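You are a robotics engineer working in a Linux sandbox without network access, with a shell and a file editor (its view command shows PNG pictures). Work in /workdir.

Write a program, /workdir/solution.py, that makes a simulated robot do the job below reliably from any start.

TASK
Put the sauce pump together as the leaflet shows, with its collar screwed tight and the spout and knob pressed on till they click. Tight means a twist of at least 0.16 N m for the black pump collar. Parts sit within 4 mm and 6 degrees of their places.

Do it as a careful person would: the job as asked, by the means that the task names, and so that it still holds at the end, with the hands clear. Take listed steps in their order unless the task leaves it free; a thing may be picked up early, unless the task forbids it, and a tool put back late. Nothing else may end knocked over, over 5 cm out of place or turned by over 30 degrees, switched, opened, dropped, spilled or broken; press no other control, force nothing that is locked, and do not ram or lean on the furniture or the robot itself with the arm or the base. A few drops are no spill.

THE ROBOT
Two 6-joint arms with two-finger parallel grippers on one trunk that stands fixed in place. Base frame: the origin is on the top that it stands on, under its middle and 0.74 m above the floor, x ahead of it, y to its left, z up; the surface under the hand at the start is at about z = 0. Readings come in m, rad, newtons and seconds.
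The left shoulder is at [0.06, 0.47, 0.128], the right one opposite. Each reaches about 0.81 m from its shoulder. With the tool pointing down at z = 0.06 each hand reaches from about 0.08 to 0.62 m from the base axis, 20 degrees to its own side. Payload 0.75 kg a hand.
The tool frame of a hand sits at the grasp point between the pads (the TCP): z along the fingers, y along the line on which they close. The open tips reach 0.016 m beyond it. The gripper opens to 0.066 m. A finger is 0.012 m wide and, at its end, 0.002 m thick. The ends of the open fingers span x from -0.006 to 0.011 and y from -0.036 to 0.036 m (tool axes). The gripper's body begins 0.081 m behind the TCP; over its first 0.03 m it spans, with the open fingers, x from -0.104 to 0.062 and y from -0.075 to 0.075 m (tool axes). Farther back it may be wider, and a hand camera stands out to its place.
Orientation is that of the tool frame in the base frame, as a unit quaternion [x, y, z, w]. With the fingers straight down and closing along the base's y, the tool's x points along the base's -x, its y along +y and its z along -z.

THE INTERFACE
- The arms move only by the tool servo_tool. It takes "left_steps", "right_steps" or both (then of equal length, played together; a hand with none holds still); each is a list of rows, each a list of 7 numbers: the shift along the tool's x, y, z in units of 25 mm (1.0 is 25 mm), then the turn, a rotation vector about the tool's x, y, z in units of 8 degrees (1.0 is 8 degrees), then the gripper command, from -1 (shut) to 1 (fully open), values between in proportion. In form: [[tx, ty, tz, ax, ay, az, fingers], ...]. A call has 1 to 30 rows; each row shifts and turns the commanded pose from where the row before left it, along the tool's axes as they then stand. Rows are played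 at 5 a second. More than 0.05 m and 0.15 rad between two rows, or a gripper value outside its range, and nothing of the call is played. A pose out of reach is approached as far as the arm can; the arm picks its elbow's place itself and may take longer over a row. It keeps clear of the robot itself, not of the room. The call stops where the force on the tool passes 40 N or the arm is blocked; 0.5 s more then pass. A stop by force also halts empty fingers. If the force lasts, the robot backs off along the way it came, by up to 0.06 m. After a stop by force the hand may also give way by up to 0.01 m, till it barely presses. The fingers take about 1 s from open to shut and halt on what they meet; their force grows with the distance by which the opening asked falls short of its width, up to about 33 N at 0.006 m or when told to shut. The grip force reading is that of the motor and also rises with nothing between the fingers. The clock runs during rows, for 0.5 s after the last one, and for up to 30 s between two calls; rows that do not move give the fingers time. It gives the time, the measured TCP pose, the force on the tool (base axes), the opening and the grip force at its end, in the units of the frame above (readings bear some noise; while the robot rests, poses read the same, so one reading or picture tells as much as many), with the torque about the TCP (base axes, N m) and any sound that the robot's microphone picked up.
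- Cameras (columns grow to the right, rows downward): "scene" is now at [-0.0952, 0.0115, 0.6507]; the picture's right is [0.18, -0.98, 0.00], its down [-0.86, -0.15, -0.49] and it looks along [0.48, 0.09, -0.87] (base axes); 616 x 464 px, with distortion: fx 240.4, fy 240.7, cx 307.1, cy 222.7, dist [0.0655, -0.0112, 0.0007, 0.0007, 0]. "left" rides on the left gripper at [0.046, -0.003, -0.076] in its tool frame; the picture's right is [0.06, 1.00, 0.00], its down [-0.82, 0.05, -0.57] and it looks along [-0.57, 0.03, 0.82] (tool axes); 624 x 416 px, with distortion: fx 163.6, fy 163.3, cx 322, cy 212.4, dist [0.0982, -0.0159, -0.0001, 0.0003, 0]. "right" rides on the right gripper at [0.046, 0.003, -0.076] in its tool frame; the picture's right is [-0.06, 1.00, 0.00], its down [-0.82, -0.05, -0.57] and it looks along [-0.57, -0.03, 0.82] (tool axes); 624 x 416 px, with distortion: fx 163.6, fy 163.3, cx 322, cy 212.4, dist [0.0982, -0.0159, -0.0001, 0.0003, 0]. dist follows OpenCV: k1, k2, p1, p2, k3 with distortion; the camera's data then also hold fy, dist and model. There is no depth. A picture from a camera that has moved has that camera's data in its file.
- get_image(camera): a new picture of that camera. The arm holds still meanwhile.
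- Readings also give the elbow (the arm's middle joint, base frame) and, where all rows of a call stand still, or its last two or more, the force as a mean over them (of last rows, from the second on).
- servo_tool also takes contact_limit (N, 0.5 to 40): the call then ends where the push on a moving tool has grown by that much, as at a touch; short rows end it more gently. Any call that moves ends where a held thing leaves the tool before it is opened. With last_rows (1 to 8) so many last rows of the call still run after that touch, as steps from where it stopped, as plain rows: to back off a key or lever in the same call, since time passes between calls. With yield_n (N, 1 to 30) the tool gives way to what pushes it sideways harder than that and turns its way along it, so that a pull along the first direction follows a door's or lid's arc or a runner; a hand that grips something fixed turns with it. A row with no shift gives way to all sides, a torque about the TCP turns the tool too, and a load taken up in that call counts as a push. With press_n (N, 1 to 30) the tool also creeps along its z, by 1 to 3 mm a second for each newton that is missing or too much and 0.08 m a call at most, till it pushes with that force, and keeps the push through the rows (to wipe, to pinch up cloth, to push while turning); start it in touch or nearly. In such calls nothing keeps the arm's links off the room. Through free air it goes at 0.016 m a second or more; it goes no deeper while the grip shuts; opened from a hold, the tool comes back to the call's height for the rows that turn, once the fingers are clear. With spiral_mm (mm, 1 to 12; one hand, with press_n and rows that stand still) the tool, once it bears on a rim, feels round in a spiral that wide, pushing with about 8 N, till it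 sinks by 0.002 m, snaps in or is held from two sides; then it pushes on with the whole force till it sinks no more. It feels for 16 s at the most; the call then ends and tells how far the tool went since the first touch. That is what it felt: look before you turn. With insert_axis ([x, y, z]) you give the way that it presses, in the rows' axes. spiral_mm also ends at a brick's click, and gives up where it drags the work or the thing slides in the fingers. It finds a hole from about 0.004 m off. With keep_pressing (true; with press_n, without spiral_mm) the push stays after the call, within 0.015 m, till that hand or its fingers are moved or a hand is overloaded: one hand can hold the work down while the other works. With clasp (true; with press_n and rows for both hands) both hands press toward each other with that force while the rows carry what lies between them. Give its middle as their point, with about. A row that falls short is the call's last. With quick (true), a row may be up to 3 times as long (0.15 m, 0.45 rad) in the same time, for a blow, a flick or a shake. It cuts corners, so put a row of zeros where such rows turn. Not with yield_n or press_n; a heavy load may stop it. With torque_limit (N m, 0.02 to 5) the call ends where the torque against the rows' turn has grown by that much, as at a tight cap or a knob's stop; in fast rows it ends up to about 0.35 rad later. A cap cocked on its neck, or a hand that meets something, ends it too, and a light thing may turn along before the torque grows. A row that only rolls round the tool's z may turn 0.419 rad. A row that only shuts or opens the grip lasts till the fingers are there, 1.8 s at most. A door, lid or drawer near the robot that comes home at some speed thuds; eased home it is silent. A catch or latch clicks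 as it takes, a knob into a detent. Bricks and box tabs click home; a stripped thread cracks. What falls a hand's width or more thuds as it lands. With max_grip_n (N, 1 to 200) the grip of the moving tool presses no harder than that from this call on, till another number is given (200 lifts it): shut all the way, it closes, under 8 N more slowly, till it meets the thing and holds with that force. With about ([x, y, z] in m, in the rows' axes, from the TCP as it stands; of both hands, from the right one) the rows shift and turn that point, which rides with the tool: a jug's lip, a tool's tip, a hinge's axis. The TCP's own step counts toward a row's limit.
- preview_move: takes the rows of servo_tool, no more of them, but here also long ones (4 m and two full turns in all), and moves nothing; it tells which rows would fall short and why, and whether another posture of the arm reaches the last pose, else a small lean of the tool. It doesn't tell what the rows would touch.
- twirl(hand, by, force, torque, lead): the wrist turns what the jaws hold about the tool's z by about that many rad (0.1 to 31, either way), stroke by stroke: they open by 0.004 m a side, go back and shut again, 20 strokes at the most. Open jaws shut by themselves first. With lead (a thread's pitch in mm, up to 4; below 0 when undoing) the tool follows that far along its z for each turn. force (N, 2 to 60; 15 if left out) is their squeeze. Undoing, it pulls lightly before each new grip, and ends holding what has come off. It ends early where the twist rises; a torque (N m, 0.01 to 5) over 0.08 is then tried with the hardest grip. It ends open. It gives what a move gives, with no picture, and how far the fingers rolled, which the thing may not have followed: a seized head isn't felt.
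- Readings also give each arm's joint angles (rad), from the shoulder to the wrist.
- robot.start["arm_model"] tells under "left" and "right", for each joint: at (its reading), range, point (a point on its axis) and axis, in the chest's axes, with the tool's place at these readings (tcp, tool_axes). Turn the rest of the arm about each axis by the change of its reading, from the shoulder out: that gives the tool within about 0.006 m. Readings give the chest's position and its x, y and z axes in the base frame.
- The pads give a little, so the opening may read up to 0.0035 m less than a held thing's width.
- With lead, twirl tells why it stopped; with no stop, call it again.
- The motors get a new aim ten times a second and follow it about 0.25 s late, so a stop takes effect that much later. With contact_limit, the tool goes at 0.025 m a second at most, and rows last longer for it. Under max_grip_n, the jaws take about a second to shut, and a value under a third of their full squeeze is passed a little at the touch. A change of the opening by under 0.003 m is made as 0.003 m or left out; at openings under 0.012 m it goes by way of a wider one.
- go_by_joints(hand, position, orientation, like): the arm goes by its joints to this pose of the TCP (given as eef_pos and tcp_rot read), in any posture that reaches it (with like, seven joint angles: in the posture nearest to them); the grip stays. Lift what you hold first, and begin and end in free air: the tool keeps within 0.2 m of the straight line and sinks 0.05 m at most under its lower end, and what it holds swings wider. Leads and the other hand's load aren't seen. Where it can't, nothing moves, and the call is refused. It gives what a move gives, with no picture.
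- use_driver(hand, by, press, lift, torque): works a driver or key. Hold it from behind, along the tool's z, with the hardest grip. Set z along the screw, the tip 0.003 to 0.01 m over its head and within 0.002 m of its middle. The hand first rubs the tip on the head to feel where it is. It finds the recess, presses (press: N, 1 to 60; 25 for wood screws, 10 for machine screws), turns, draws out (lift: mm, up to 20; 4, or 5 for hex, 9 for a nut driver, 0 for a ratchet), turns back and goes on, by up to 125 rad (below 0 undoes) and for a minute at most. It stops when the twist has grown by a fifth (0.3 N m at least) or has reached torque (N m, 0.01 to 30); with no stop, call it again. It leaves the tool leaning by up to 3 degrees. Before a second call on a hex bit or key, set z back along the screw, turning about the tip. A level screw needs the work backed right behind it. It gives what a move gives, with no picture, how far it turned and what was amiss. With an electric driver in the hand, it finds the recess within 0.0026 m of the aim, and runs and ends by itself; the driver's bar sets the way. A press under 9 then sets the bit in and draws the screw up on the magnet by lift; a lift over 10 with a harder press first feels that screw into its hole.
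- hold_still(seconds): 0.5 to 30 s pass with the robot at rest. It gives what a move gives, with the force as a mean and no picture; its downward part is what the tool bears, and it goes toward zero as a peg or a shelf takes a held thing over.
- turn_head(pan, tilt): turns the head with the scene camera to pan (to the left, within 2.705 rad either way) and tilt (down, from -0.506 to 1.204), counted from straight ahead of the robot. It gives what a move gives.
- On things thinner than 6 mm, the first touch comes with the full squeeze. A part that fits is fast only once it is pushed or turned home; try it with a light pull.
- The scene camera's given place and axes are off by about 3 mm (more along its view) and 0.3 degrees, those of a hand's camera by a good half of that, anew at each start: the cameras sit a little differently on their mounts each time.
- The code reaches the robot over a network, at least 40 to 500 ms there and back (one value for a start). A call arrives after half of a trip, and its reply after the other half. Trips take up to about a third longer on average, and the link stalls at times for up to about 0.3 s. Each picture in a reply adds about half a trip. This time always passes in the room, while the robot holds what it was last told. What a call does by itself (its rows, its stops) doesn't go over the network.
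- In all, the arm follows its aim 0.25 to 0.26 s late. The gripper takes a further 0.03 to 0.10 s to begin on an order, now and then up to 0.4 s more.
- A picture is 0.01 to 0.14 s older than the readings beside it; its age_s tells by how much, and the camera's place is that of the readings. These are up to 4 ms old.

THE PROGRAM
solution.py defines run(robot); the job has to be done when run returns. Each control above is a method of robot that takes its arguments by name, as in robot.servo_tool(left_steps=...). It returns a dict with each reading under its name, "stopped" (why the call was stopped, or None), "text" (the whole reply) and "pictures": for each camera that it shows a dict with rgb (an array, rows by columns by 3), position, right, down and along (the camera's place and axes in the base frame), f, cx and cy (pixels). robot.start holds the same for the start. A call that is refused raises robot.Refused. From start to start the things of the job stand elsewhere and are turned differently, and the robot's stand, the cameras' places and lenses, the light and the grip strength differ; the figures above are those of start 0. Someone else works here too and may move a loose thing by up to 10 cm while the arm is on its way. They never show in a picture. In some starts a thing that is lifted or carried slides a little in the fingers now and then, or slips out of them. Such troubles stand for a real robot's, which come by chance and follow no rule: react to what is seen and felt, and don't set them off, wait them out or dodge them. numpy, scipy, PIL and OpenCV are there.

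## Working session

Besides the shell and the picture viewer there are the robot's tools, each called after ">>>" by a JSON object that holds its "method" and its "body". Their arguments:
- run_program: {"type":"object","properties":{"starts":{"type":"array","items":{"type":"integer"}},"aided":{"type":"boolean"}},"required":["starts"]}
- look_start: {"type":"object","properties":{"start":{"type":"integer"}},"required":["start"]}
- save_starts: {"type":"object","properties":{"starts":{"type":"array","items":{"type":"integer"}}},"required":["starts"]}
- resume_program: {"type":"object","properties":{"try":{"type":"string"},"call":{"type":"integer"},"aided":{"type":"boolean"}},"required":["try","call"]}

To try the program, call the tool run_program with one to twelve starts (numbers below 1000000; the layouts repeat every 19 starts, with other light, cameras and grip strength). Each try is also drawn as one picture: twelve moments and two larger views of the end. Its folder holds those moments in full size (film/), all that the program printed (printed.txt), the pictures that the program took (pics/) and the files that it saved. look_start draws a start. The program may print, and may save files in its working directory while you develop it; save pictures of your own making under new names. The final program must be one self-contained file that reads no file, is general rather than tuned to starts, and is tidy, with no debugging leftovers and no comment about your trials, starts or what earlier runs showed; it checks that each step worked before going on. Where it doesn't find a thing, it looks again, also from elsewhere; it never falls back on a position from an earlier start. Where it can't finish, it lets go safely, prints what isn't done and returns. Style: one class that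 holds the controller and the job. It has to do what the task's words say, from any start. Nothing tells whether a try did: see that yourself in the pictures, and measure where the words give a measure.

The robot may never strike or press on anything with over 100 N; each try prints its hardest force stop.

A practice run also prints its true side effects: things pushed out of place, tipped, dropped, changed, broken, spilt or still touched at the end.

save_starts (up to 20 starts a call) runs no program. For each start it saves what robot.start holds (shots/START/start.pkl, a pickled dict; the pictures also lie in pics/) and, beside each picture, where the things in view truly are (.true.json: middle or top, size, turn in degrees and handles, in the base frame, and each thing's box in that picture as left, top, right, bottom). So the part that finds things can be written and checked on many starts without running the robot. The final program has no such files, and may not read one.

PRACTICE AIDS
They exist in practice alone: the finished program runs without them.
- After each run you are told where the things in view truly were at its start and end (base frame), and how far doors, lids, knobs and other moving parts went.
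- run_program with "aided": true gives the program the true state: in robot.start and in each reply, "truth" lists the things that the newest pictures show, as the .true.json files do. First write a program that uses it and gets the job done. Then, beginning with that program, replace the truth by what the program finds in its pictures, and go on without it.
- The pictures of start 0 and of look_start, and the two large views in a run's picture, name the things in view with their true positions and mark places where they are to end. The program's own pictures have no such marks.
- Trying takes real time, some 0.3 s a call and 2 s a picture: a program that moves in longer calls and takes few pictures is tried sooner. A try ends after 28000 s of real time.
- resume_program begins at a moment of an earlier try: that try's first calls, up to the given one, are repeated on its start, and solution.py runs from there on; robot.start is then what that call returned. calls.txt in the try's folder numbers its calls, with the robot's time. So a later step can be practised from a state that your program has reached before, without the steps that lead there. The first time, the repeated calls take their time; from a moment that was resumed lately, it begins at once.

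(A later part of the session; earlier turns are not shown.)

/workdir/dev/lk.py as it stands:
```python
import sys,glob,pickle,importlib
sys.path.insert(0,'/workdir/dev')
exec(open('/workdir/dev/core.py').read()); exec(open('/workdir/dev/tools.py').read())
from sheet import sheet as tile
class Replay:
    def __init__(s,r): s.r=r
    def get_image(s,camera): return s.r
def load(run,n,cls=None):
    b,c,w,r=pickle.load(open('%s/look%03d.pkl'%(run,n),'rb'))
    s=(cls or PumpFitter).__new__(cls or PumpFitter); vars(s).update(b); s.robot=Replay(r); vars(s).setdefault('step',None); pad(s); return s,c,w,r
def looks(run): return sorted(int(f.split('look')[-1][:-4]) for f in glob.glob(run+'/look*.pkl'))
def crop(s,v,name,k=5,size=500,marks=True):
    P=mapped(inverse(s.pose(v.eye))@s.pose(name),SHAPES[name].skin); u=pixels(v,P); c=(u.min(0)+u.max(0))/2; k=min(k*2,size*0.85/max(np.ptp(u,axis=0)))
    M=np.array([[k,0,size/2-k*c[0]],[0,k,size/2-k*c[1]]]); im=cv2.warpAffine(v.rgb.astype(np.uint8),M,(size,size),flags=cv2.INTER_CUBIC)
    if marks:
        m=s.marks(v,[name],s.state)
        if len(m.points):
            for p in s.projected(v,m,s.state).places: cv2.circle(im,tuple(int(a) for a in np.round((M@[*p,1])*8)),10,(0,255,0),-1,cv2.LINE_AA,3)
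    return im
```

```bash
cd /workdir; cat src/g_plan.py src/d_filter.py
```

```text
    # --------------------------------------------------------------------------------- planning

    def reach_cost(self, hand, tool, lift, opening=0.0):
        """How awkward it is to work at a pose, to rise from it and to back away from it (inf: impossible)."""
        if tool[2, 2] > 0.2 or (over_table := (hand_balls(tool, opening) @ [0, 0, 1, -1]).min()) < -0.001:
            return np.inf
        costs = []
        for pose in (tool, shifted(tool, lift * UP), tool @ frame(-STANDOFF * UP)):
            joints = self.joints_for(hand, pose)
            if joints is None:
                return np.inf
            near_limits = (1 - np.minimum(joints - LOWEST, HIGHEST - joints) / [0.3, 0.3, 0.4, 0.5, 0.3, 0.3]).clip(0)
            costs.append((near_limits ** 2).sum() + joints ** 2 @ [0, 0, 0, 0.2, 0, 0.02])
        return max(costs) + max(0, 1 - over_table / 0.003)

    def crowding_cost(self, hand, tool, lift, name, pose, own):
        """How near the arm comes to other things when it works on a part at this pose (inf: it would touch)."""
        hold, carried = hold_of(name, inverse(pose) @ tool), (name, inverse(tool) @ pose)
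        path = [self.joints_for(hand, shifted(tool, by * UP)) for by in (0, lift / 2, lift)]
        path += [self.joints_for(hand, tool @ frame(-by * UP)) for by in (STANDOFF / 2, STANDOFF)]
        if (any(joints is None for joints in path) or self.room(hand, path, hold.opening, but=[name]).min() < -0.001
                or self.room(hand, path[:1], hold.width + 0.004, but=[name])[0] < -0.001):
            return np.inf
        gap = min(self.room(hand, path, hold.opening, but=[name, *own, None]).min(),
                  self.room(hand, path[2:3], hold.opening, carried, but=[*own, None])[0] + 0.01)
        return 2 * max(0, 1 - gap / 0.03) ** 2

    def placing(self, name, hand, grasp, goals):
        """The best of the goals for a part in this grasp, which matters less for a stopover.
        A round part may be spun at will."""
        bases = {goal.base: self.pose(goal.base) for goal in goals}
        style, opening = grasp_cost(name, grasp), hold_of(name, grasp).opening
        options = [(self.reach_cost(hand, bases[goal.base] @ anchor @ grasp, goal.gates[0] + HOVER, opening)
                    + goal.cost + (style if goal.base else min(style, 1 + 0.1 * style)), goal, anchor)
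                   for goal in goals for spin in ([0] if SHAPES[name].period else HEADINGS)
                   for anchor in [goal.anchor @ frame(axes=turn(2, spin))]]
        best = Bag(cost=np.inf)
        for cost, goal, anchor in sorted(options, key=lambda option: option[0]):
            if cost < best.cost:
                pose = bases[goal.base] @ anchor
                cost += self.crowding_cost(hand, pose @ grasp, goal.gates[0] + HOVER, name, pose,
                                           self.family("well") if goal.base else [])
            if cost < best.cost:
                best = Bag(**{**vars(goal), "cost": cost, "anchor": anchor, "hand": hand})
        return best

    def picking(self, name, parent, start, goals, placings):
        """The best hand and grasp to take a part from a pose to one of the goals, whose costs are kept in placings."""
        spec, own = PARTS[name], self.family(self.root(parent)) if parent else []
        lift, least = spec.gates[0] + HOVER if parent == spec.base else spec.lift, min(goal.cost for goal in goals)
        options = [(self.reach_cost(hand, start @ grasp.pose, lift, grasp.opening), hand, grasp)
                   for grasp in grasps_of(name) for hand in SIDE]
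        best = Bag(cost=np.inf)
        for cost, hand, grasp in sorted(options, key=lambda option: option[0] + option[2].style):
            if cost + least + min(grasp.style, 1 + 0.1 * grasp.style) >= best.cost:
                continue
            if (hand, grasp.key) not in placings:
                placings[hand, grasp.key] = self.placing(name, hand, grasp.pose, goals).cost
            cost += placings[hand, grasp.key]
            if cost < best.cost:
                cost += self.crowding_cost(hand, start @ grasp.pose, lift, name, start, own)
            if cost < best.cost:
                best = Bag(cost=cost, hand=hand, grasp=grasp.pose, lift=lift)
        return best

    def plan(self, name, goals):
        """The best way to take a part to one of the goals; or, if it is held, the best goal."""
        parent = self.parents[name]
        if parent in SIDE:
            return self.placing(name, parent, self.pose(parent, name), goals)
        return self.picking(name, parent, self.pose(name), goals, {})

    def touch(self, name):
        """The hand that can best press on a part's top with its fingertips, and its pose in the part's frame."""
        pose = self.pose(name)
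        options = [(self.reach_cost(hand, pose @ touch, HOVER) + 3 * (tilt - 15 * DEG) ** 2
                    + 0.1 * np.linalg.norm(untwist(inverse(self.pose(hand)) @ pose @ touch)), hand, touch)
                   for heading in HEADINGS for tilt in np.arange(1, 6) * 7.5 * DEG for hand in SIDE
                   for touch in [frame(SNAPPING[name] * UP, pointing(heading, tilt)) @ frame(-FINGERTIP)]]
        for cost, hand, touch in sorted(options, key=lambda option: option[0]):
            if cost + self.crowding_cost(hand, pose @ touch, HOVER, name, pose, self.family("well")) < np.inf:
                return hand, touch
        raise Trouble(f"neither hand can press on the {name}")

    def vantage(self, places, views):
        """The first of these places that a hand's camera can see from above, and otherwise than in these views,
        with that hand and its pose. It keeps well over other things, since what is lost may lie on them."""
        hands = [hand for hand in SIDE if not self.held(hand)]
        for place in places:
            eyes = np.array([self.pose(view.eye)[:3, 3] - place for view in views])
            eyes /= np.linalg.norm(eyes, axis=1)[:, None]
            options = []
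            for hand, heading, tilt, distance in product(hands, HEADINGS, (-0.4, -0.2, 0), (0.22, 0.27, 0.33)):
                ray = pointing(heading, tilt) @ turn(1, -42 * DEG) @ UP
                eye = place - distance * ray
                tool = frame(eye, pointing(heading, tilt)) @ frame(-self.anchors[EYES[hand]][:3, 3])
                cost = self.reach_cost(hand, tool, 0) + 6 * distance + 2 * max((eyes @ -ray).max(), 0.7)
                if cost < np.inf and tool[2, 3] > 0.16:
                    options.append((cost + 20 * max(0, 0.1 - self.gap(tool[None, :3, 3])[0]), hand, tool, eye))
            for _, hand, tool, eye in sorted(options, key=lambda option: option[0]):
                in_view = self.gap(np.linspace(place, eye, 40)[6:]).min() > 0
                if in_view and self.room(hand, [self.joints_for(hand, tool)])[0] > 0.025:
                    return place, hand, tool
        raise Trouble("neither hand can look there")

    def stroke(self):
        """The hand and the run of grasps that turn the collar clockwise best."""
        pose, hold, best = self.pose("collar"), PARTS["collar"].holds[0], (-np.inf, None, None)
        for hand in SIDE:
            for tilt in np.arange(0, 31, 6) * DEG:
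                run = []
                for heading in np.arange(540, 0, -15) * DEG:
                    tool = pose @ grasp_of(hold, heading, tilt)
                    cost = self.reach_cost(hand, tool, 0) + 0.5 * tilt
                    if cost < np.inf:
                        cost += self.crowding_cost(hand, tool, 0, "collar", pose, self.family("well"))
                    joints = self.joints_for(hand, tool)
                    if cost == np.inf or run and np.abs(joints - run[-1][2]).max() > 0.5:
                        run = []
                    if cost < np.inf:
                        run = run[-14:] + [(heading, cost, joints)]
                    for first in range(len(run) - 2):
                        merit = np.log(run[first][0] - heading) - 2 * max(cost for _, cost, _ in run[first:])
                        if merit > best[0]:
                            best = (merit, hand, [grasp_of(hold, angle, tilt)
                                                  for angle in np.arange(run[first][0], heading - DEG, -STROKE_STEP)])
        if best[1] is None:
            raise Trouble("neither hand can turn the collar")
        return best[1:]

    def seats(self, name):
        """Where a part belongs. The well takes the body either way round."""
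        spec = PARTS[name]
        return [Bag(base=spec.base, anchor=frame(axes=turn(2, yaw)) @ spec.seat, gates=spec.gates, cost=0)
                for yaw in ((0, np.pi) if name == "body" else (0,))]

    def later_cost(self, anchor):
        """How awkward the later steps will be, if the body goes into the well this way round."""
        saved = self.snapshot()
        self.put("body", "well", anchor, spread(0, 0))
        barrel = mapped(self.pose("body"), PARTS["body"].holds[0].place)
        cost = 10 * max(0, min(np.linalg.norm((barrel - place)[:2]) for place in SHOULDER.values()) - 0.48)
        for name, spec in list(PARTS.items())[1:]:
            if name in self.known():
                cost += min(self.plan(name, self.seats(name)).cost, 2 * AWKWARD)
            self.put(name, spec.base, spec.seat, spread(0, 0))
        self.restore(saved)
        return cost

    def stopovers(self, name, rest=np.eye(4)):
        """Free places on the table where a part can be set down, resting in this way."""
        spots = np.mgrid[0.14:0.4:0.02, -0.3:0.31:0.02, :1].reshape(3, -1).T
        goals = []
        for yaw in HEADINGS[::3] if SHAPES[name].period or abs(rest[2, 2]) < 0.99 else [0]:
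            pose = frame(axes=turn(2, yaw)) @ rest
            skin = mapped(pose, SHAPES[name].skin)
            gaps = self.gap((spots[:, None] + skin).reshape(-1, 3), [name])
            free = spots[gaps.reshape(len(spots), -1).min(1) > 0.035]
            for centre in (self.pose(name)[:3, 3], (0.2, 0, 0), (0.25, 0.25, 0), (0.25, -0.25, 0)) if len(free) else ():
                anchor = shifted(pose, free[np.argmin(np.linalg.norm(free - centre, axis=1))])
                goals.append(Bag(base=None, anchor=anchor, gates=[0.004], cost=0))
        return goals

    def goals(self, name):
        """The seats of a part and, as long as the way is awkward, stopovers at which it is ever less upright."""
        goals = self.seats(name)
        if name == "body":
            later = [self.later_cost(seat.anchor) for seat in goals]
            for seat, cost in zip(goals, later):
                seat.cost = cost - min(later)
        for count, rest in enumerate(SHAPES[name].rests):
            if self.plan(name, goals).cost < AWKWARD * (1 + 6 * count):
                break
            stopovers, placings = self.stopovers(name, rest), {}
            for goal in stopovers:
                goal.cost = self.picking(name, None, goal.anchor, goals, placings).cost + 0.7 * AWKWARD
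            goals += [goal for goal in stopovers if goal.cost < np.inf]
        return goals

    def chosen(self, name, goals):
        way = self.plan(name, goals)
        if way.cost == np.inf:
            raise Trouble(f"neither hand can take the {name} to its place")
        return way
def grasp_of(hold, heading, tilt):
    """The tool's pose in a part's frame."""
    return frame(hold.place, hold.axes @ pointing(heading, tilt)) @ frame(-PAD)


def hold_of(name, grasp):
    """The hold of a part that a grasp takes."""
    pads = mapped(grasp, PAD)
    return min(PARTS[name].holds, key=lambda hold: np.linalg.norm(hold.place - pads))


@lru_cache(None)
def grasps_of(name):
    """The grasps in which nothing but the pads meets a part. Those that are alike share a key."""
    grasps = []
    for (index, hold), heading, tilt in product(enumerate(PARTS[name].holds), HEADINGS, TILTS):
        grasp = grasp_of(hold, heading, tilt)
        balls = np.vstack([hand_balls(grasp, opening) for opening in (hold.opening, hold.width + 0.004)])
        if np.all(clearance(SHAPES[name], balls[:, :3]) > balls[:, 3] - 0.0005):
            grasps.append(Bag(pose=grasp, opening=hold.opening, style=grasp_cost(name, grasp),
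                              key=(index, heading * SHAPES[name].period, tilt)))
    return grasps


def grasp_cost(name, grasp):
    """How far a grasp is from the one that suits a part best."""
    spec = PARTS[name]
    heading, tilt = np.arctan2(-grasp[0, 1], grasp[1, 1]), np.arctan2(-grasp[2, 0], -grasp[2, 2])
    aside = np.linalg.norm(hold_of(name, grasp).place - spec.holds[0].place)
    return spec.veer(heading) + 3 * (tilt - spec.tilt) ** 2 + 150 * aside


class Trouble(Exception):
    """A step did not go as it should."""


class PumpFitter:
    """Estimates where things are, plans and plays the arms' moves, and does the job."""

    def __init__(self, robot):
        self.robot = robot
        self.random = np.random.default_rng(0)
        self.readings, self.joints, self.wishes, self.aims, self.astray = {}, {}, {}, {}, set(SIDE)
        self.grips, self.holds = dict.fromkeys(SIDE, FULL_OPENING), {}
        self.ways = {hand: np.zeros(6) for hand in SIDE}
        self.trims = {hand: np.zeros(6) for hand in SIDE}
        self.slots, size = {}, 0
        for name in (*SIDE, *EYES.values(), *THINGS, *PAST_EYES):
            self.slots[name] = slice(size, size + (24 if name in SIDE else 6))
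            size = self.slots[name].stop
        self.state, self.cov = np.zeros(size), np.zeros((size, size))
        self.parents, self.anchors = {}, dict.fromkeys(THINGS, frame(-UP))
        self.merits = {name: float(name in STOWED) for name in SOUGHT}
        self.album, self.traces, self.step, self.done, self.clicked = [], {}, None, set(), set()
        for name, anchor in STOWED.items():
            self.put(name, "holder", anchor, spread(0.7, (0.6, 0.6, 2)))
        self.note(robot.start)
        for camera in EYES:
            view = picture(camera, robot.start["pictures"][camera])
            if camera in SIDE:
                self.cov[self.slots[camera], self.slots[camera]] = np.diag(ARM_ERRORS ** 2)
                self.put(view.eye, camera, inverse(self.read_pose(camera)) @ view.read, spread((1.3, 1.3, 2.5), 0.2))
                # The open fingers in its picture tell how the camera sits on the hand.
                self.accept(self.fitted(view, [camera], self.cov))
            else:
                self.put(view.eye, None, view.read, spread((2.5, 2.5, 4), 0.3))

    # ----------------------------------------------------------------------------------- filter

    def read_pose(self, hand):
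        return frame(self.readings[hand + "_eef_pos"], Rotation.from_quat(self.readings[hand + "_tcp_rot"]).as_matrix())

    def note(self, reply):
        """Takes in the readings of a reply."""
        self.readings.update(reply)
        self.listen(reply)
        for hand in SIDE:
            self.follow(hand, self.read_pose(hand))
        for hand in SIDE:
            name = self.held(hand)
            if name and self.readings[hand + "_gripper_width"] < 0.6 * self.holds[hand].width:
                self.lose(name)
                self.lose_aim(hand)
                raise Trouble(f"the {name} has slipped out of the fingers")
        return reply

    def listen(self, reply):
        if self.step in SNAPPING and any(sound in str(reply.get("heard")) for sound in ("snap", "click")):
            self.clicked.add(self.step)
        return reply

    def follow(self, hand, pose):
        """Sets a hand's joints from its pose as read; what was learnt of its wobble fades as it moves."""
        joints = np.delete(self.readings[hand + "_joint angles"], 2)
        for _ in range(3):
            tool, points, axes = chain(hand, joints)
            rates = adjoint(inverse(tool)) @ np.r_[np.cross(points, axes).T, axes.T]
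            miss = untwist(inverse(tool) @ pose)
            joints = joints + np.linalg.solve(rates.T @ rates + 1e-6 * np.eye(6), rates.T @ miss)
        keep = np.exp(-2 * np.linalg.norm(joints - self.joints.get(hand, joints)))
        wobble = slice(self.slots[hand].stop - 6, self.slots[hand].stop)
        self.state[wobble] *= keep
        self.cov[wobble] *= keep
        self.cov[:, wobble] *= keep
        self.cov[wobble, wobble] += np.diag((1 - keep ** 2) * ARM_ERRORS[-6:] ** 2)
        self.joints[hand] = joints

    def held(self, hand):
        return next((name for name in PARTS if self.parents.get(name) == hand), None)

    def load(self, hand):
        return PARTS[self.held(hand)].mass if self.held(hand) else 0.0

    def known(self):
        return [name for name in THINGS if self.root(name) in self.parents]

    def root(self, name):
        """The outermost thing that a thing sits in or on, or the thing itself."""
        return self.root(self.parents[name]) if self.parents.get(name) in THINGS else name

    def family(self, root):
        """A thing and all that sits in or on it."""
        return [root] + [name for child in THINGS if self.parents.get(child) == root for name in self.family(child)]

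    def true_tool(self, hand, joints, state=None):
        """Where the tool truly is at these joint readings, and how that follows from the arm's errors."""
        stand, offsets, flex, wobble = (self.state if state is None else state)[self.slots[hand]].reshape(4, 6)
        torques = weight_torques(hand, joints, self.load(hand))
        tool, points, axes = chain(hand, joints + offsets + flex * torques)
        shoulder = frame(SHOULDER[hand])
        tool = shoulder @ twist(stand) @ inverse(shoulder) @ tool @ twist(wobble)
        columns = np.r_[np.cross(points, axes).T, axes.T]
        return tool, np.c_[adjoint(shoulder), columns, columns * torques, adjoint(tool)]

    def joints_for(self, hand, tool, slack=0.0):
        """The joint readings at which the tool truly has this pose, or None where it is out of reach."""
        stand, offsets, flex, wobble = self.state[self.slots[hand]].reshape(4, 6)
        shoulder = frame(SHOULDER[hand])
        joints = solve(hand, shoulder @ inverse(shoulder @ twist(stand)) @ tool @ inverse(twist(wobble)), slack)
        return None if joints is None else joints - offsets - flex * weight_torques(hand, joints, self.load(hand))

    def located(self, name, state=None):
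        """The pose of a hand, camera or thing, and how its small motions follow from the state's."""
        state = self.state if state is None else state
        if name is None:
            return np.eye(4), np.zeros((6, len(state)))
        pose, rates = self.located(self.parents.get(name), state)
        if name in SIDE:
            pose, rates[:, self.slots[name]] = self.true_tool(name, self.joints[name], state)
        else:
            pose = pose @ self.anchors[name] @ twist(state[self.slots[name]])
            rates[:, self.slots[name]] = adjoint(pose)
        return pose, rates

    def pose(self, name, within=None):
        return inverse(self.located(within)[0]) @ self.located(name)[0]

    def put(self, name, parent, anchor, doubt):
        """Starts a fresh estimate of a thing, in its parent's frame (None is the table)."""
        slot = self.slots[name]
        self.parents[name], self.anchors[name] = parent, anchor
        self.state[slot] = self.cov[slot] = self.cov[:, slot] = 0
        self.cov[slot, slot] = np.diag(doubt ** 2)

    def snapshot(self):
        return self.parents.copy(), self.anchors.copy(), self.state.copy(), self.cov.copy()

    def restore(self, snapshot):
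        self.parents, self.anchors, self.state, self.cov = (item.copy() for item in snapshot)

    def attach(self, name, parent):
        """From now on the thing moves with this parent."""
        (pose, rates), (base, base_rates) = self.located(name), self.located(parent)
        change = np.eye(len(self.state))
        change[self.slots[name]] = adjoint(inverse(pose)) @ (rates - base_rates)
        self.cov = change @ self.cov @ change.T
        self.parents[name], self.anchors[name] = parent, inverse(base) @ pose
        self.state[self.slots[name]] = 0

    def doubt(self, name):
        """Has a thing sought anew, beginning round its last place."""
        self.traces[name], self.merits[name] = self.pose(name), 0.0

    def lose(self, name):
        self.doubt(name)
        self.done.discard(name)
        del self.parents[name]

    def loosened(self, name, doubt=None):
        """The covariance if a thing may have moved: about the pads if it is held, else about its foot."""
        pose, parent = self.pose(name), self.parents[name]
        if doubt is None:
            doubt = SLIDE if parent in SIDE else MISFIT if parent else NUDGE
        pivot = self.pose(parent) @ frame(PAD) if parent in SIDE else frame(pose[:3, 3])
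        effect = adjoint(inverse(pose) @ pivot) * doubt
        cov = self.cov.copy()
        cov[self.slots[name], self.slots[name]] += effect @ effect.T
        return cov
```

```bash
cd /workdir; cat src/b_shapes.py | sed -n 1,200p; cat dev/dbg.py dev/x2.py | head -150
```

```text
# --------------------------------------------------------------------------------------- shapes

BARREL_X, RISER_X = -31, 31


def outline(half_x, half_y, z, cut=3):
    return [line for side in (-1, 1) for line in (
        ((cut - half_x, side * half_y, z), (half_x - cut, side * half_y, z)),
        ((side * half_x, cut - half_y, z), (side * half_x, half_y - cut, z)))]


def corners(half_x, half_y, low, high):
    return [((x, y, low), (x, y, high)) for x in (-half_x, half_x) for y in (-half_y, half_y)]


def circle(radius, z, count, x=0):
    return [(x + radius * np.cos(a), radius * np.sin(a), z) for a in np.arange(count) * 2 * np.pi / count]


def sheet(x, rise):
    """A point of the leaflet's face, which leans back."""
    return x, -92 + 153.5 * rise, 2 + 262 * rise


def box(low, high):
    """A convex solid as rows of (outward normal, offset)."""
    return np.c_[np.r_[np.eye(3), -np.eye(3)], np.r_[high, np.negative(low)]]


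def edge_points(model, eye, count):
    """Points on a model's edges as seen from eye (in its frame), count for each stretch of edge,
    and the step from each point to the next."""
    ends = list(model.lines)
    for a, b, radius in model.tubes:
        along = (b - a) / np.linalg.norm(b - a)
        out = eye - a - along * ((eye - a) @ along) + 1e-9
        near = min(radius / np.linalg.norm(out), 0.999)
        out /= np.linalg.norm(out)
        across = np.cross(along, out) * np.sqrt(1 - near ** 2)
        ends += [np.array([a, b]) + radius * (near * out + side * across) for side in (-1, 1)]
    ends = np.reshape(ends, (-1, 2, 3))
    steps = np.repeat((ends[:, 1] - ends[:, 0]) / count, count, axis=0)
    points = np.repeat(ends[:, 0], count, axis=0) + steps * np.tile(np.arange(count) + 0.5, len(ends))[:, None]
    angles = (np.arange(4 * count) + 0.5) * np.pi / (2 * count)
    round_ = np.c_[np.cos(angles), np.sin(angles), 0 * angles]
    return (np.vstack([points] + [(x, 0, z) + radius * round_ for x, z, radius in model.rings]),
            np.vstack([steps] + [np.cross(UP, round_) * radius * np.pi / (2 * count) for *_, radius in model.rings]))


def blocked(model, points, eye, skin=0.0004):
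    """Whether the model's solids stand between each point and the eye (all in its frame)."""
    ray = eye - points + 1e-10
    hidden = np.zeros(len(points), bool)

    def radius_at(share, x):
        return np.hypot(points[:, 0] + share * ray[:, 0] - x, points[:, 1] + share * ray[:, 1])

    def through_solid(enter, leave):
        hit = enter < leave
        for x, radius in model.holes:
            hit &= np.maximum(radius_at(enter, x), radius_at(leave, x)) > radius + skin
        return hit

    for block in model.blocks:
        rate = ray @ block[:, :3].T
        share = (block[:, 3] - skin - points @ block[:, :3].T) / rate
        hidden |= through_solid(np.where(rate < 0, share, 0).max(1), np.where(rate > 0, share, 1).min(1))
    for x, low, high, radius in model.drums:
        caps = (np.array([[low + skin], [high - skin]]) - points[:, 2]) / ray[:, 2]
        enter, leave = caps.min(0).clip(0), np.minimum(caps.max(0), 1)
        nearest = -((points[:, 0] - x) * ray[:, 0] + points[:, 1] * ray[:, 1]) / (ray[:, :2] ** 2).sum(1)
        hidden |= through_solid(enter, leave) & (radius_at(nearest.clip(enter, leave), x) < radius - skin)
    return hidden


def clearance(model, points):
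    """A lower bound on each point's distance from the model's solids (points in its frame)."""
    gaps = [(points @ block[:, :3].T - block[:, 3]).max(1) for block in model.blocks]
    gaps += [np.maximum(np.hypot(points[:, 0] - x, points[:, 1]) - radius,
                        np.maximum(low - points[:, 2], points[:, 2] - high))
             for x, low, high, radius in model.drums]
    return np.min(gaps, axis=0)


def skin_points(model):
    """Points all over a model's surface, to test its clearance from other things."""
    points = [edge_points(model, eye, 7)[0] for eye in np.eye(3)[:2]]
    points += [circle(radius, z, 8, x) for x, low, high, radius in model.drums for z in (low, high)]
    points += [[(x, y, z) for x in (block[0, 3], -block[3, 3]) for y in (block[1, 3], -block[4, 3])
                for z in (block[2, 3], -block[5, 3])] for block in model.blocks]
    points = np.vstack(points)
    return points[np.unique(np.round(points / 0.008), axis=0, return_index=True)[1]]


def shape(lines=(), rings=(), posts=(), tubes=(), blocks=(), drums=(), holes=(), spots=(), period=360,
          vivid=False, blur=0.25, rests=()):
    """A model for the cameras and for keeping clear.

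    Edges: lines, rings (x, z, radius), and the outlines of tubes (end, end, radius) and posts.
    Solids: blocks, drums and posts (x, bottom, top, radius), pierced by holes (x, radius).
    Spots: (colour, 1 or -1 for present or absent, points); a vivid thing is known by them, and those
    inside a solid show from all sides. It may lie turned about its x axis by one of the angles in rests.
    The shape repeats after period degrees, and its edges are true to blur millimetres.
    """
    tubes = [*tubes, *(((x, 0, low), (x, 0, high), radius) for x, low, high, radius in posts)]
    model = Bag(lines=np.reshape(lines, (-1, 2, 3)) * MM, rings=np.reshape(rings, (-1, 3)) * MM,
                tubes=[(np.array(a) * MM, np.array(b) * MM, radius * MM) for a, b, radius in tubes],
                blocks=[block * [1, 1, 1, MM] for block in blocks],
                drums=np.reshape([*drums, *posts], (-1, 4)) * MM, holes=np.reshape(holes, (-1, 2)) * MM,
                period=period * DEG, vivid=vivid, blur=blur * MM)
    model.spots = [(colour, sign, points, clearance(model, points).max() < -MM)
                   for colour, sign, points in spots for points in [np.array(points) * MM]]
    model.skin = skin_points(model)
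    model.radius = np.linalg.norm(model.skin[:, :2], axis=1).max()

    def resting(axes):
        return frame(-(model.skin @ axes[2]).min() * UP, axes)

    model.rests = [np.eye(4)] + [resting(turn(0, angle * DEG)) for angle in rests]
    model.slants = [resting(turn(0, tilt * DEG) @ turn(2, spin * DEG))
                    for tilt in (25, 50, 75) for spin in range(0, period or 1, 40)]
    return model


SHAPES = {
    "well": shape(
        lines=outline(72.6, 50, 95, 5) + outline(74.2, 51.4, 0, 5) + corners(73.2, 50.7, 12, 88),
        blocks=[box((71.9, -50.7, 0), (73.2, 50.7, 95)), box((-73.2, -50.7, 0), (-71.9, 50.7, 95)),
                box((-73.2, 49.4, 0), (73.2, 50.7, 95)), box((-73.2, -50.7, 0), (73.2, -49.4, 95)),
                box((-73.2, -50.7, 0), (73.2, 50.7, 5))],
        spots=[("red", 1, [(x, y, z) for x in (-36, 0, 36) for y in (-53, 53) for z in (41, 66)]),
               ("blue", -1, [(x, y, 20) for x in (-40, 40) for y in (-20, 20)])],
        period=180, blur=0.4),
    "body": shape(
        lines=outline(52, 18, 11.5) + outline(52, 18, 0),
        rings=[(BARREL_X, 114, 10.9), (BARREL_X, 113.5, 14.6), (RISER_X, 113, 5.3)],
        posts=[(BARREL_X, 12, 102, 14.8), (RISER_X, 12, 102, 7.1), (RISER_X, 102, 113, 5.3)],
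        blocks=[box((-52, -18, 0), (52, 18, 12))], drums=[(BARREL_X, 102, 113.5, 14.6)],
        spots=[("dark", 1, circle(4, 114, 4, BARREL_X))], rests=(92, -92)),
    "lid": shape(
        lines=outline(78, 55.5, 10.3),
        rings=[(BARREL_X, 24, 21.5), (BARREL_X, 24, 15.5), (BARREL_X, 10.3, 21.5), (RISER_X, 10.3, 8.4)],
        blocks=[box((-78, -55.5, 8), (78, 55.5, 10.3))], drums=[(BARREL_X, 8, 24, 21.5)],
        holes=[(BARREL_X, 15.5), (RISER_X, 8.4)],
        spots=[("plain", 1, [(x, y, 10.5) for x in (-62, 5, 58) for y in (-38, 38)] + [(58, 0, 10.5)])]),
    "plunger": shape(
        rings=[(0, 61.5, 11.2), (0, 76.8, 11.2), (0, 144, 3.2)],
        posts=[(0, 61.5, 76.8, 11.2), (0, 77, 134, 5.5), (0, 134, 144, 3.2)], drums=[(0, 0, 61.5, 9.5)],
        spots=[("plain", 1, [(0, 0, 145)])], period=0, rests=(88,)),
    "collar": shape(
        rings=[(0, 0, 20.3), (0, 19.5, 20.3), (0, 0, 15.5), (0, 19.5, 6.8)],
        posts=[(0, 0, 19.5, 20.3)], holes=[(0, 6.5)],
        spots=[("dark", 1, circle(14, 12, 6)), ("dark", -1, circle(33, 8, 8)), ("red", -1, circle(10, 12, 3)),
               ("blue", -1, circle(10, 12, 3))],
        period=0, vivid=True, rests=(90, 180)),
    "spout": shape(
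        rings=[(0, 29.9, 7.5), (0, 27.7, 9.5), (0, 0, 9.5)], posts=[(0, 0, 27.7, 9.45)],
        tubes=[((10, 0, 22.4), (62, 0, 22.4), 4.8), ((71.5, 0, 17.3), (80.5, 0, 3.6), 4.8)],
        blocks=[box((9, -3.4, 19), (67, 3.4, 25.8)),
                np.r_[box((66, -3.4, 1), (84, 3.4, 24)), [(0.835, 0, 0.55, 72.6), (-0.835, 0, -0.55, -65.8)]]],
        drums=[(0, 27, 29.9, 7.5)], rests=(90, -90, 180)),
    "knob": shape(
        rings=[(0, 15.2, 19.2), (0, 26.2, 19.2), (0, 0, 10.5)], posts=[(0, 15.2, 26.2, 19.2), (0, 0, 15.2, 10.5)],
        spots=[("red", 1, circle(12, 21, 6)), ("red", -1, circle(33, 15, 8))],
        period=0, vivid=True, rests=(59, 98, 180)),
    "holder": shape(
        lines=outline(60, 35, 33.4) + outline(60, 35, 0) + corners(60, 35, 2, 31),
        blocks=[box((-60, -35, 0), (60, 35, 33.6)), box((50, -5, 33), (58, 5, 52))], drums=[(20, 33, 46, 5.3)],
        spots=[("blue", 1, [(x, y, 34) for x in (-50, -10, 45) for y in (-26, 26)])], vivid=True, blur=0.4),
    "leaflet": shape(
        lines=[(sheet(x, rise), sheet(x + 103, rise)) for x in (-208, -104, 0, 104) for rise in (0, 1)]
        + [(sheet(x, rise), sheet(x, rise + 0.33)) for x in (-210, 210) for rise in (0, 0.33, 0.67)],
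        blocks=[np.r_[box((-210, -96, 0), (210, 96, 264)), [[0, -0.863, 0.505, 80]]]],
        spots=[("bright", 1, [sheet(x, rise) for x in (-195, -100, 0, 100, 195) for rise in (0.06, 0.3, 0.6, 0.96)]),
               ("plain", 1, [sheet(x, rise) for x, rise in (
                   (50, 0.95), (115, 0.95), (180, 0.95), (155, 0.5), (155, 0.38), (-175, 0.17), (-35, 0.17))]),
               ("plain", -1, [sheet(x, rise) for x, rise in (
                   (-180, 0.94), (-135, 0.94), (-80, 0.94), (-40, 0.94), (-50, 0.78), (52, 0.78), (147, 0.75),
                   (-151, 0.46), (-43, 0.47), (52, 0.3), (-105, 0.18))])],
        vivid=True, blur=2),
    "stand": shape(
        blocks=[box((-220, y - 55, 0), (-20, y + 55, 45)) for y in (-470, 470)]
        + [box((-40, y - 100, 0), (160, y + 100, 15)) for y in (-470, 470)]
        + [box((-5, y - 65, 0), (125, y + 65, 90)) for y in (-470, 470)],
        drums=[(0, 0, 45, 53), (0, 45, 100, 38)] + [(2 - 0.26 * z, z, z + 110, 31) for z in (100, 200, 300, 400)]),
}

# The +y finger with the jaws shut, in the tool frame: its blade and its knuckle as convex hulls,
# and the edges of it that the hand's camera sees against the table.
FINGER_HULLS = [
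    np.array([(7, 0, 16.5), (-3, 0, 16.5), (7, 2, 16.5), (-19, 6.8, -58), (18.5, 5.6, -38),
              (18, 24, -42), (-19, 24, -58)]) * MM,
    np.array([(x, y, z) for y in (6.3, 24.5) for x, z in
              ((18.5, -39), (25, -44), (28, -49), (28, -56), (19, -78), (-15, -60), (-15, -85))]) * MM]
FINGER_EDGES = np.array([((7, 0.36, 16.5), (-3, 0.36, 16.5)), ((-3.5, 0.94, 14), (-14, 2.05, -35)),
                         ((8.23, 2.6, 15), (12.94, 11, -7))])
SHAPES.update(dict.fromkeys(SIDE, shape(
    lines=[(line + [0, FULL_OPENING / 2 / MM, 0]) * [1, side, 1] for line in FINGER_EDGES for side in (-1, 1)])))
# Balls (x, y, z, radius) that enclose a finger, and the rest of the hand.
FINGER_BALLS = np.array([(x, y, z, radius) for z, y, radius, xs in (

import functools, traceback
class Tap:
    """passes calls on to the robot and logs them"""
    def __init__(s,robot): s.r=robot; s.start=robot.start; s.Refused=robot.Refused; s.n=0; s.f=open('log.txt','w'); s.truth={}; s.depth=0; s.t=0
    def say(s,*a): print('%3d %5.0f %s'%(s.n,s.t,' '*s.depth),*a,file=s.f,flush=True)
    def __getattr__(s,k):
        def call(**kw):
            o=getattr(s.r,k)(**kw); s.n+=1; s.t=o.get('time_s',s.t); s.last=o
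            extra=[l for l in o.get('text','').split('\n') if l.strip() and not l.startswith(('left_','right_','time_s','chest','head pan')) and 'joints allow' not in l]
            if k!='get_image' and (o.get('stopped') or extra): s.say('>>',k,o.get('stopped'),' / '.join(extra)[:500])
            return o
        return call
def brief(a):
    if isinstance(a,(str,int)): return str(a)
    if isinstance(a,float): return '%.4g'%a
    if isinstance(a,np.ndarray) and a.shape==(4,4): return '[%s y%.0f l%.1f]'%(' '.join('%.1f'%v for v in a[:3,3]/MM),yaw_of(a)/DEG,lean_of(a)/DEG)
    if isinstance(a,Bag): return '{'+' '.join('%s=%s'%(k,'h%.0f t%.0f x%.0f z%.1f'%(np.arctan2(-v[0,1],v[1,1])/DEG,np.arctan2(-v[2,0],-v[2,2])/DEG,mapped(v,PAD)[0]/MM,mapped(v,PAD)[2]/MM) if k=='grasp' else brief(v)) for k,v in vars(a).items() if k in('cost','hand','grasp','merit','shown','pose','base') or k=='anchor' and getattr(a,'base',1) is None)+'}'
    if isinstance(a,list) and a and hasattr(a[0],'shown'): return ' '.join(map(brief,a[:3]))
    if a is None or isinstance(a,(bool,np.bool_)): return str(a)
    return '.'
QUIET=set('possible candidates weigh leads news picking listen seated judged refitted attempt empty_hands home support seat_of jostle chosen review snapshot restore placing steer read_pose note follow held load known family true_tool joints_for located pose put attach loosened shoot balls in_sight marks projected guesses refined fitted accept hue verdicts sightings gap play aim_for lose_aim straight room grasp reach_cost crowding_cost seats look glide trace bear slide sight seek squeeze root missing twist_on muster close_on'.split())
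class Dbg(PumpFitter):
    def __init__(s,robot):
        super().__init__(Tap(robot)); s.say=s.robot.say
    def look(s,camera,*watched):
        before=s.dump(); v=super().look(camera,*watched); n=s.robot.n; tr=s.robot.last.get('truth',[])
        pickle.dump((before,camera,watched,s.robot.last),open('look%03d.pkl'%n,'wb'))
        cv2.imwrite('o%03d.jpg'%n,overlay(s,v)[:,:,::-1],[1,88])
        e=truth_error(s,tr); ref=e.get('well',np.zeros(5))*[1,1,0,0,0]
        s.say('look',camera,' '.join('%s:%.2f'%kv for kv in v.verdicts.items()),'| err',show({k:a-ref for k,a in e.items() if k in watched and k!='well'}))
        for k in watched:
            p=s.parents.get(k)
            if p in SIDE: s.say('   in hand',k,'grip pt',np.round(mapped(s.pose(k,p),s.holds[p].place)/MM,1),'axis',np.round(s.pose(k,p)[:3,2],3),'world',brief(s.pose(k)))
            elif p: s.say('   on',p,k,brief(s.pose(k,p)))
        return v
    def dump(s):
        import copy
        return copy.deepcopy({k:({a:b for a,b in v.items() if a not in('pictures','truth')} if k=='readings' else v) for k,v in vars(s).items() if k not in('robot','say','album','rng')})
    def glide(s,hand,path,speed,free=True):
        r=super().glide(hand,path,speed,free); a=chain(hand,path[-1])[0]; b=s.read_pose(hand)
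        s.say('glide' if free else 'push ',hand,'z %.1f'%(s.pose(hand)[2,3]/MM),'err',np.round((b[:3,3]-a[:3,3])/MM,1),'%.1f'%(np.linalg.norm(untwist(inverse(a)@b)[3:])/DEG),'F',np.array(r[hand+'_contact_force']),'w %.1f'%(r[hand+'_gripper_width']/MM),'T %.2f'%s.twist_on(hand)); return r
    def bear(s,hand,force,tool=None):
        r=super().bear(hand,force,tool); s.say('bear',force,brief(s.pose(hand)),'F',np.array(r[hand+'_contact_force']),'T',np.array(r[hand+'_torque']),'w %.1f'%(r[hand+'_gripper_width']/MM),[(NAMES[t['name']],t['centre'],t['tilt']) for t in r.get('truth',[]) if NAMES[t['name']] in ('plunger',s.step)]); return r
    def play(s,hand,aims):
        r=super().play(hand,aims); pickle.dump((s.robot.n,hand,s.aims[hand],s.joints[hand],r[hand+'_contact_force'],r[hand+'_torque'],s.load(hand),hand in s.astray,s.ways[hand].copy(),s.trims[hand].copy(),s.grips[hand]),open('motor.pkl','ab')); return r
    def squeeze(s,hand,*a,**k):
        w=super().squeeze(hand,*a,**k); s.say('squeeze',hand,*map(brief,a),'-> %.1f'%(w/MM),s.readings[hand+'_gripper_force']); return w
def wrap(name):
    f=getattr(PumpFitter,name)
    def g(s,*a,**k):
        s.say(name,*map(brief,a)); s.robot.depth+=1; t=time.process_time()
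        if s.robot.depth<=4 and name not in('plan','sits','later_cost','stopovers','find','ranked'): pickle.dump(s.dump(),open('state%03d.pkl'%s.robot.n,'wb'))
        try: r=f(s,*a,**k)
        except Exception as e: s.robot.depth-=1; s.say('!!',name,repr(e)); raise
        s.robot.depth-=1
        if r is not None: s.say('=',name,brief(r),'%.1fs'%(time.process_time()-t))
        return r
    setattr(Dbg,name,g)
for _n,_f in list(vars(PumpFitter).items()):
    if callable(_f) and not isinstance(_f,staticmethod) and not _n.startswith('_') and _n not in QUIET: wrap(_n)
def resumed(robot,path):
    s=Dbg.__new__(Dbg); d=pickle.load(open(path,'rb')); vars(s).update(d[0] if isinstance(d,tuple) else d); vars(s).setdefault('step',None); pad(s); s.robot=Tap(robot); s.say=s.robot.say; s.robot.n=int(path[-7:-4]); return s

def run(robot):
    s=Dbg(robot)
    try: s.assemble()
    except Exception as e: s.say(traceback.format_exc()); print('CRASH',repr(e))
    s.say('END',[(NAMES[t['name']],t['centre'],t['yaw'],t['tilt']) for t in s.robot.last.get('truth',[])])
```

```bash
cd /workdir; ls runs/037_start4 | head -20; grep -n "fit plunger\|fit collar\|Setback\|!!\|END\|screw" runs/037_start4/log.txt | head -30; cat dev/l1.py; cat dev/tr.py
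```

```text
calls.txt
film
film.png
log.txt
look006.pkl
look009.pkl
look011.pkl
look013.pkl
look016.pkl
look018.pkl
look020.pkl
look022.pkl
look024.pkl
look026.pkl
look029.pkl
look032.pkl
look035.pkl
look036.pkl
look040.pkl
look059.pkl
253:114   255   fit plunger
372:181   387   fit collar
508:255   547   screw
651:387   825   = screw True 9.8s
683:399   851   !! travel Trouble('the spout has slipped out of the fingers')
738:412   926   !! fit Trouble('neither hand can take the spout to its place')
764:414   959   !! fit Trouble('neither hand can take the spout to its place')
788:415   959   !! fit Trouble('neither hand can take the spout to its place')
812:416   959   !! fit Trouble('neither hand can take the spout to its place')
836:417   959   !! fit Trouble('neither hand can take the spout to its place')
860:418   959   !! fit Trouble('neither hand can take the spout to its place')
884:419   959   !! fit Trouble('neither hand can take the spout to its place')
908:420   959   !! fit Trouble('neither hand can take the spout to its place')
932:421   959   !! fit Trouble('neither hand can take the spout to its place')
940:422  1209  END [('well', [0.158, -0.041, 0.048], 76.0, 0), ('body', [0.155, -0.04, 0.072], -104.0, 2), ('lid', [0.153, -0.04, 0.1], -104.0, 9), ('plunger', [0.161, -0.01, 0.102], -73.0, 2), ('collar', [0.16, -0.01, 0.126], -80.0, 2), ('spout', [0.327, -0.188, 0.007], -130.0, 90), ('knob', [0.292, -0.115, 0.014], -113.0, 0), ('holder', [0.353, -0.243, 0.026], -106.0, 0)]
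"""offline: does a loose refit reveal a cocked lid?"""
import sys; A=sys.argv[1:]; sys.argv=sys.argv[:1]
exec(open('/workdir/dev/lk.py').read().split("if __name__")[0])
import re,glob
def one(run):
    L=open(run+'/log.txt').read().split('\n'); out=[]; ns=[]; on=False; last=None
    for l in L:
        m=re.match(r' *(\d+) +\d+ +look (\w+)',l)
        if m and m[2]!='scene': last=int(m[1])
        if re.search(r' fit (plunger|collar|spout)| screw',l) or 'SPOIL collar' in l: ns.append(last)
    for n in sorted(set(filter(None,ns))):
        s,c,w,r=load(run,n); pad(s)
        if s.parents.get('lid')!='body': continue
        v=s.shoot(c); f=s.judged(v,s.fitted(v,s.known(),s.cov)); g=s.judged(v,s.fitted(v,s.known(),s.loosened('lid',spread(3,(8,8,2)))))
        P=inverse(s.located('well',s.state+g.step)[0])@s.located('lid',s.state+g.step)[0]
        out.append('%d: %.2f>%.2f d%.1f l%.1f'%(n,f.verdicts.get('lid',0),g.verdicts.get('lid',0),g.score-f.score,lean_of(P)/DEG))
    return run[5:]+'  '+' | '.join(out)
from multiprocessing import Pool
with Pool(2) as p:
    for o in p.imap(one,sorted(glob.glob('runs/03[1-7]_*/log.txt') and [f[:-8] for f in glob.glob('runs/03[1-7]_*/log.txt')])): print(o,flush=True)
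import sys,glob,pickle
sys.path.insert(0,'/workdir/dev')
import core,types
sys.modules['<run_path>']=core
import __main__
run=sys.argv[1]; keys=sys.argv[2].split(','); lo=int(sys.argv[3]) if len(sys.argv)>3 else 0; hi=int(sys.argv[4]) if len(sys.argv)>4 else 9999
for f in sorted(glob.glob(run+'/look*.pkl')):
    n=int(f[-7:-4])
    if lo<=n<=hi:
        b,c,w,r=pickle.load(open(f,'rb'))
        print(n,' | '.join('%s %s y%s t%s'%(k,t['centre'],t['yaw'],t['tilt']) for k in keys for t in r.get('truth',[]) if t['name'].endswith(k)))
```

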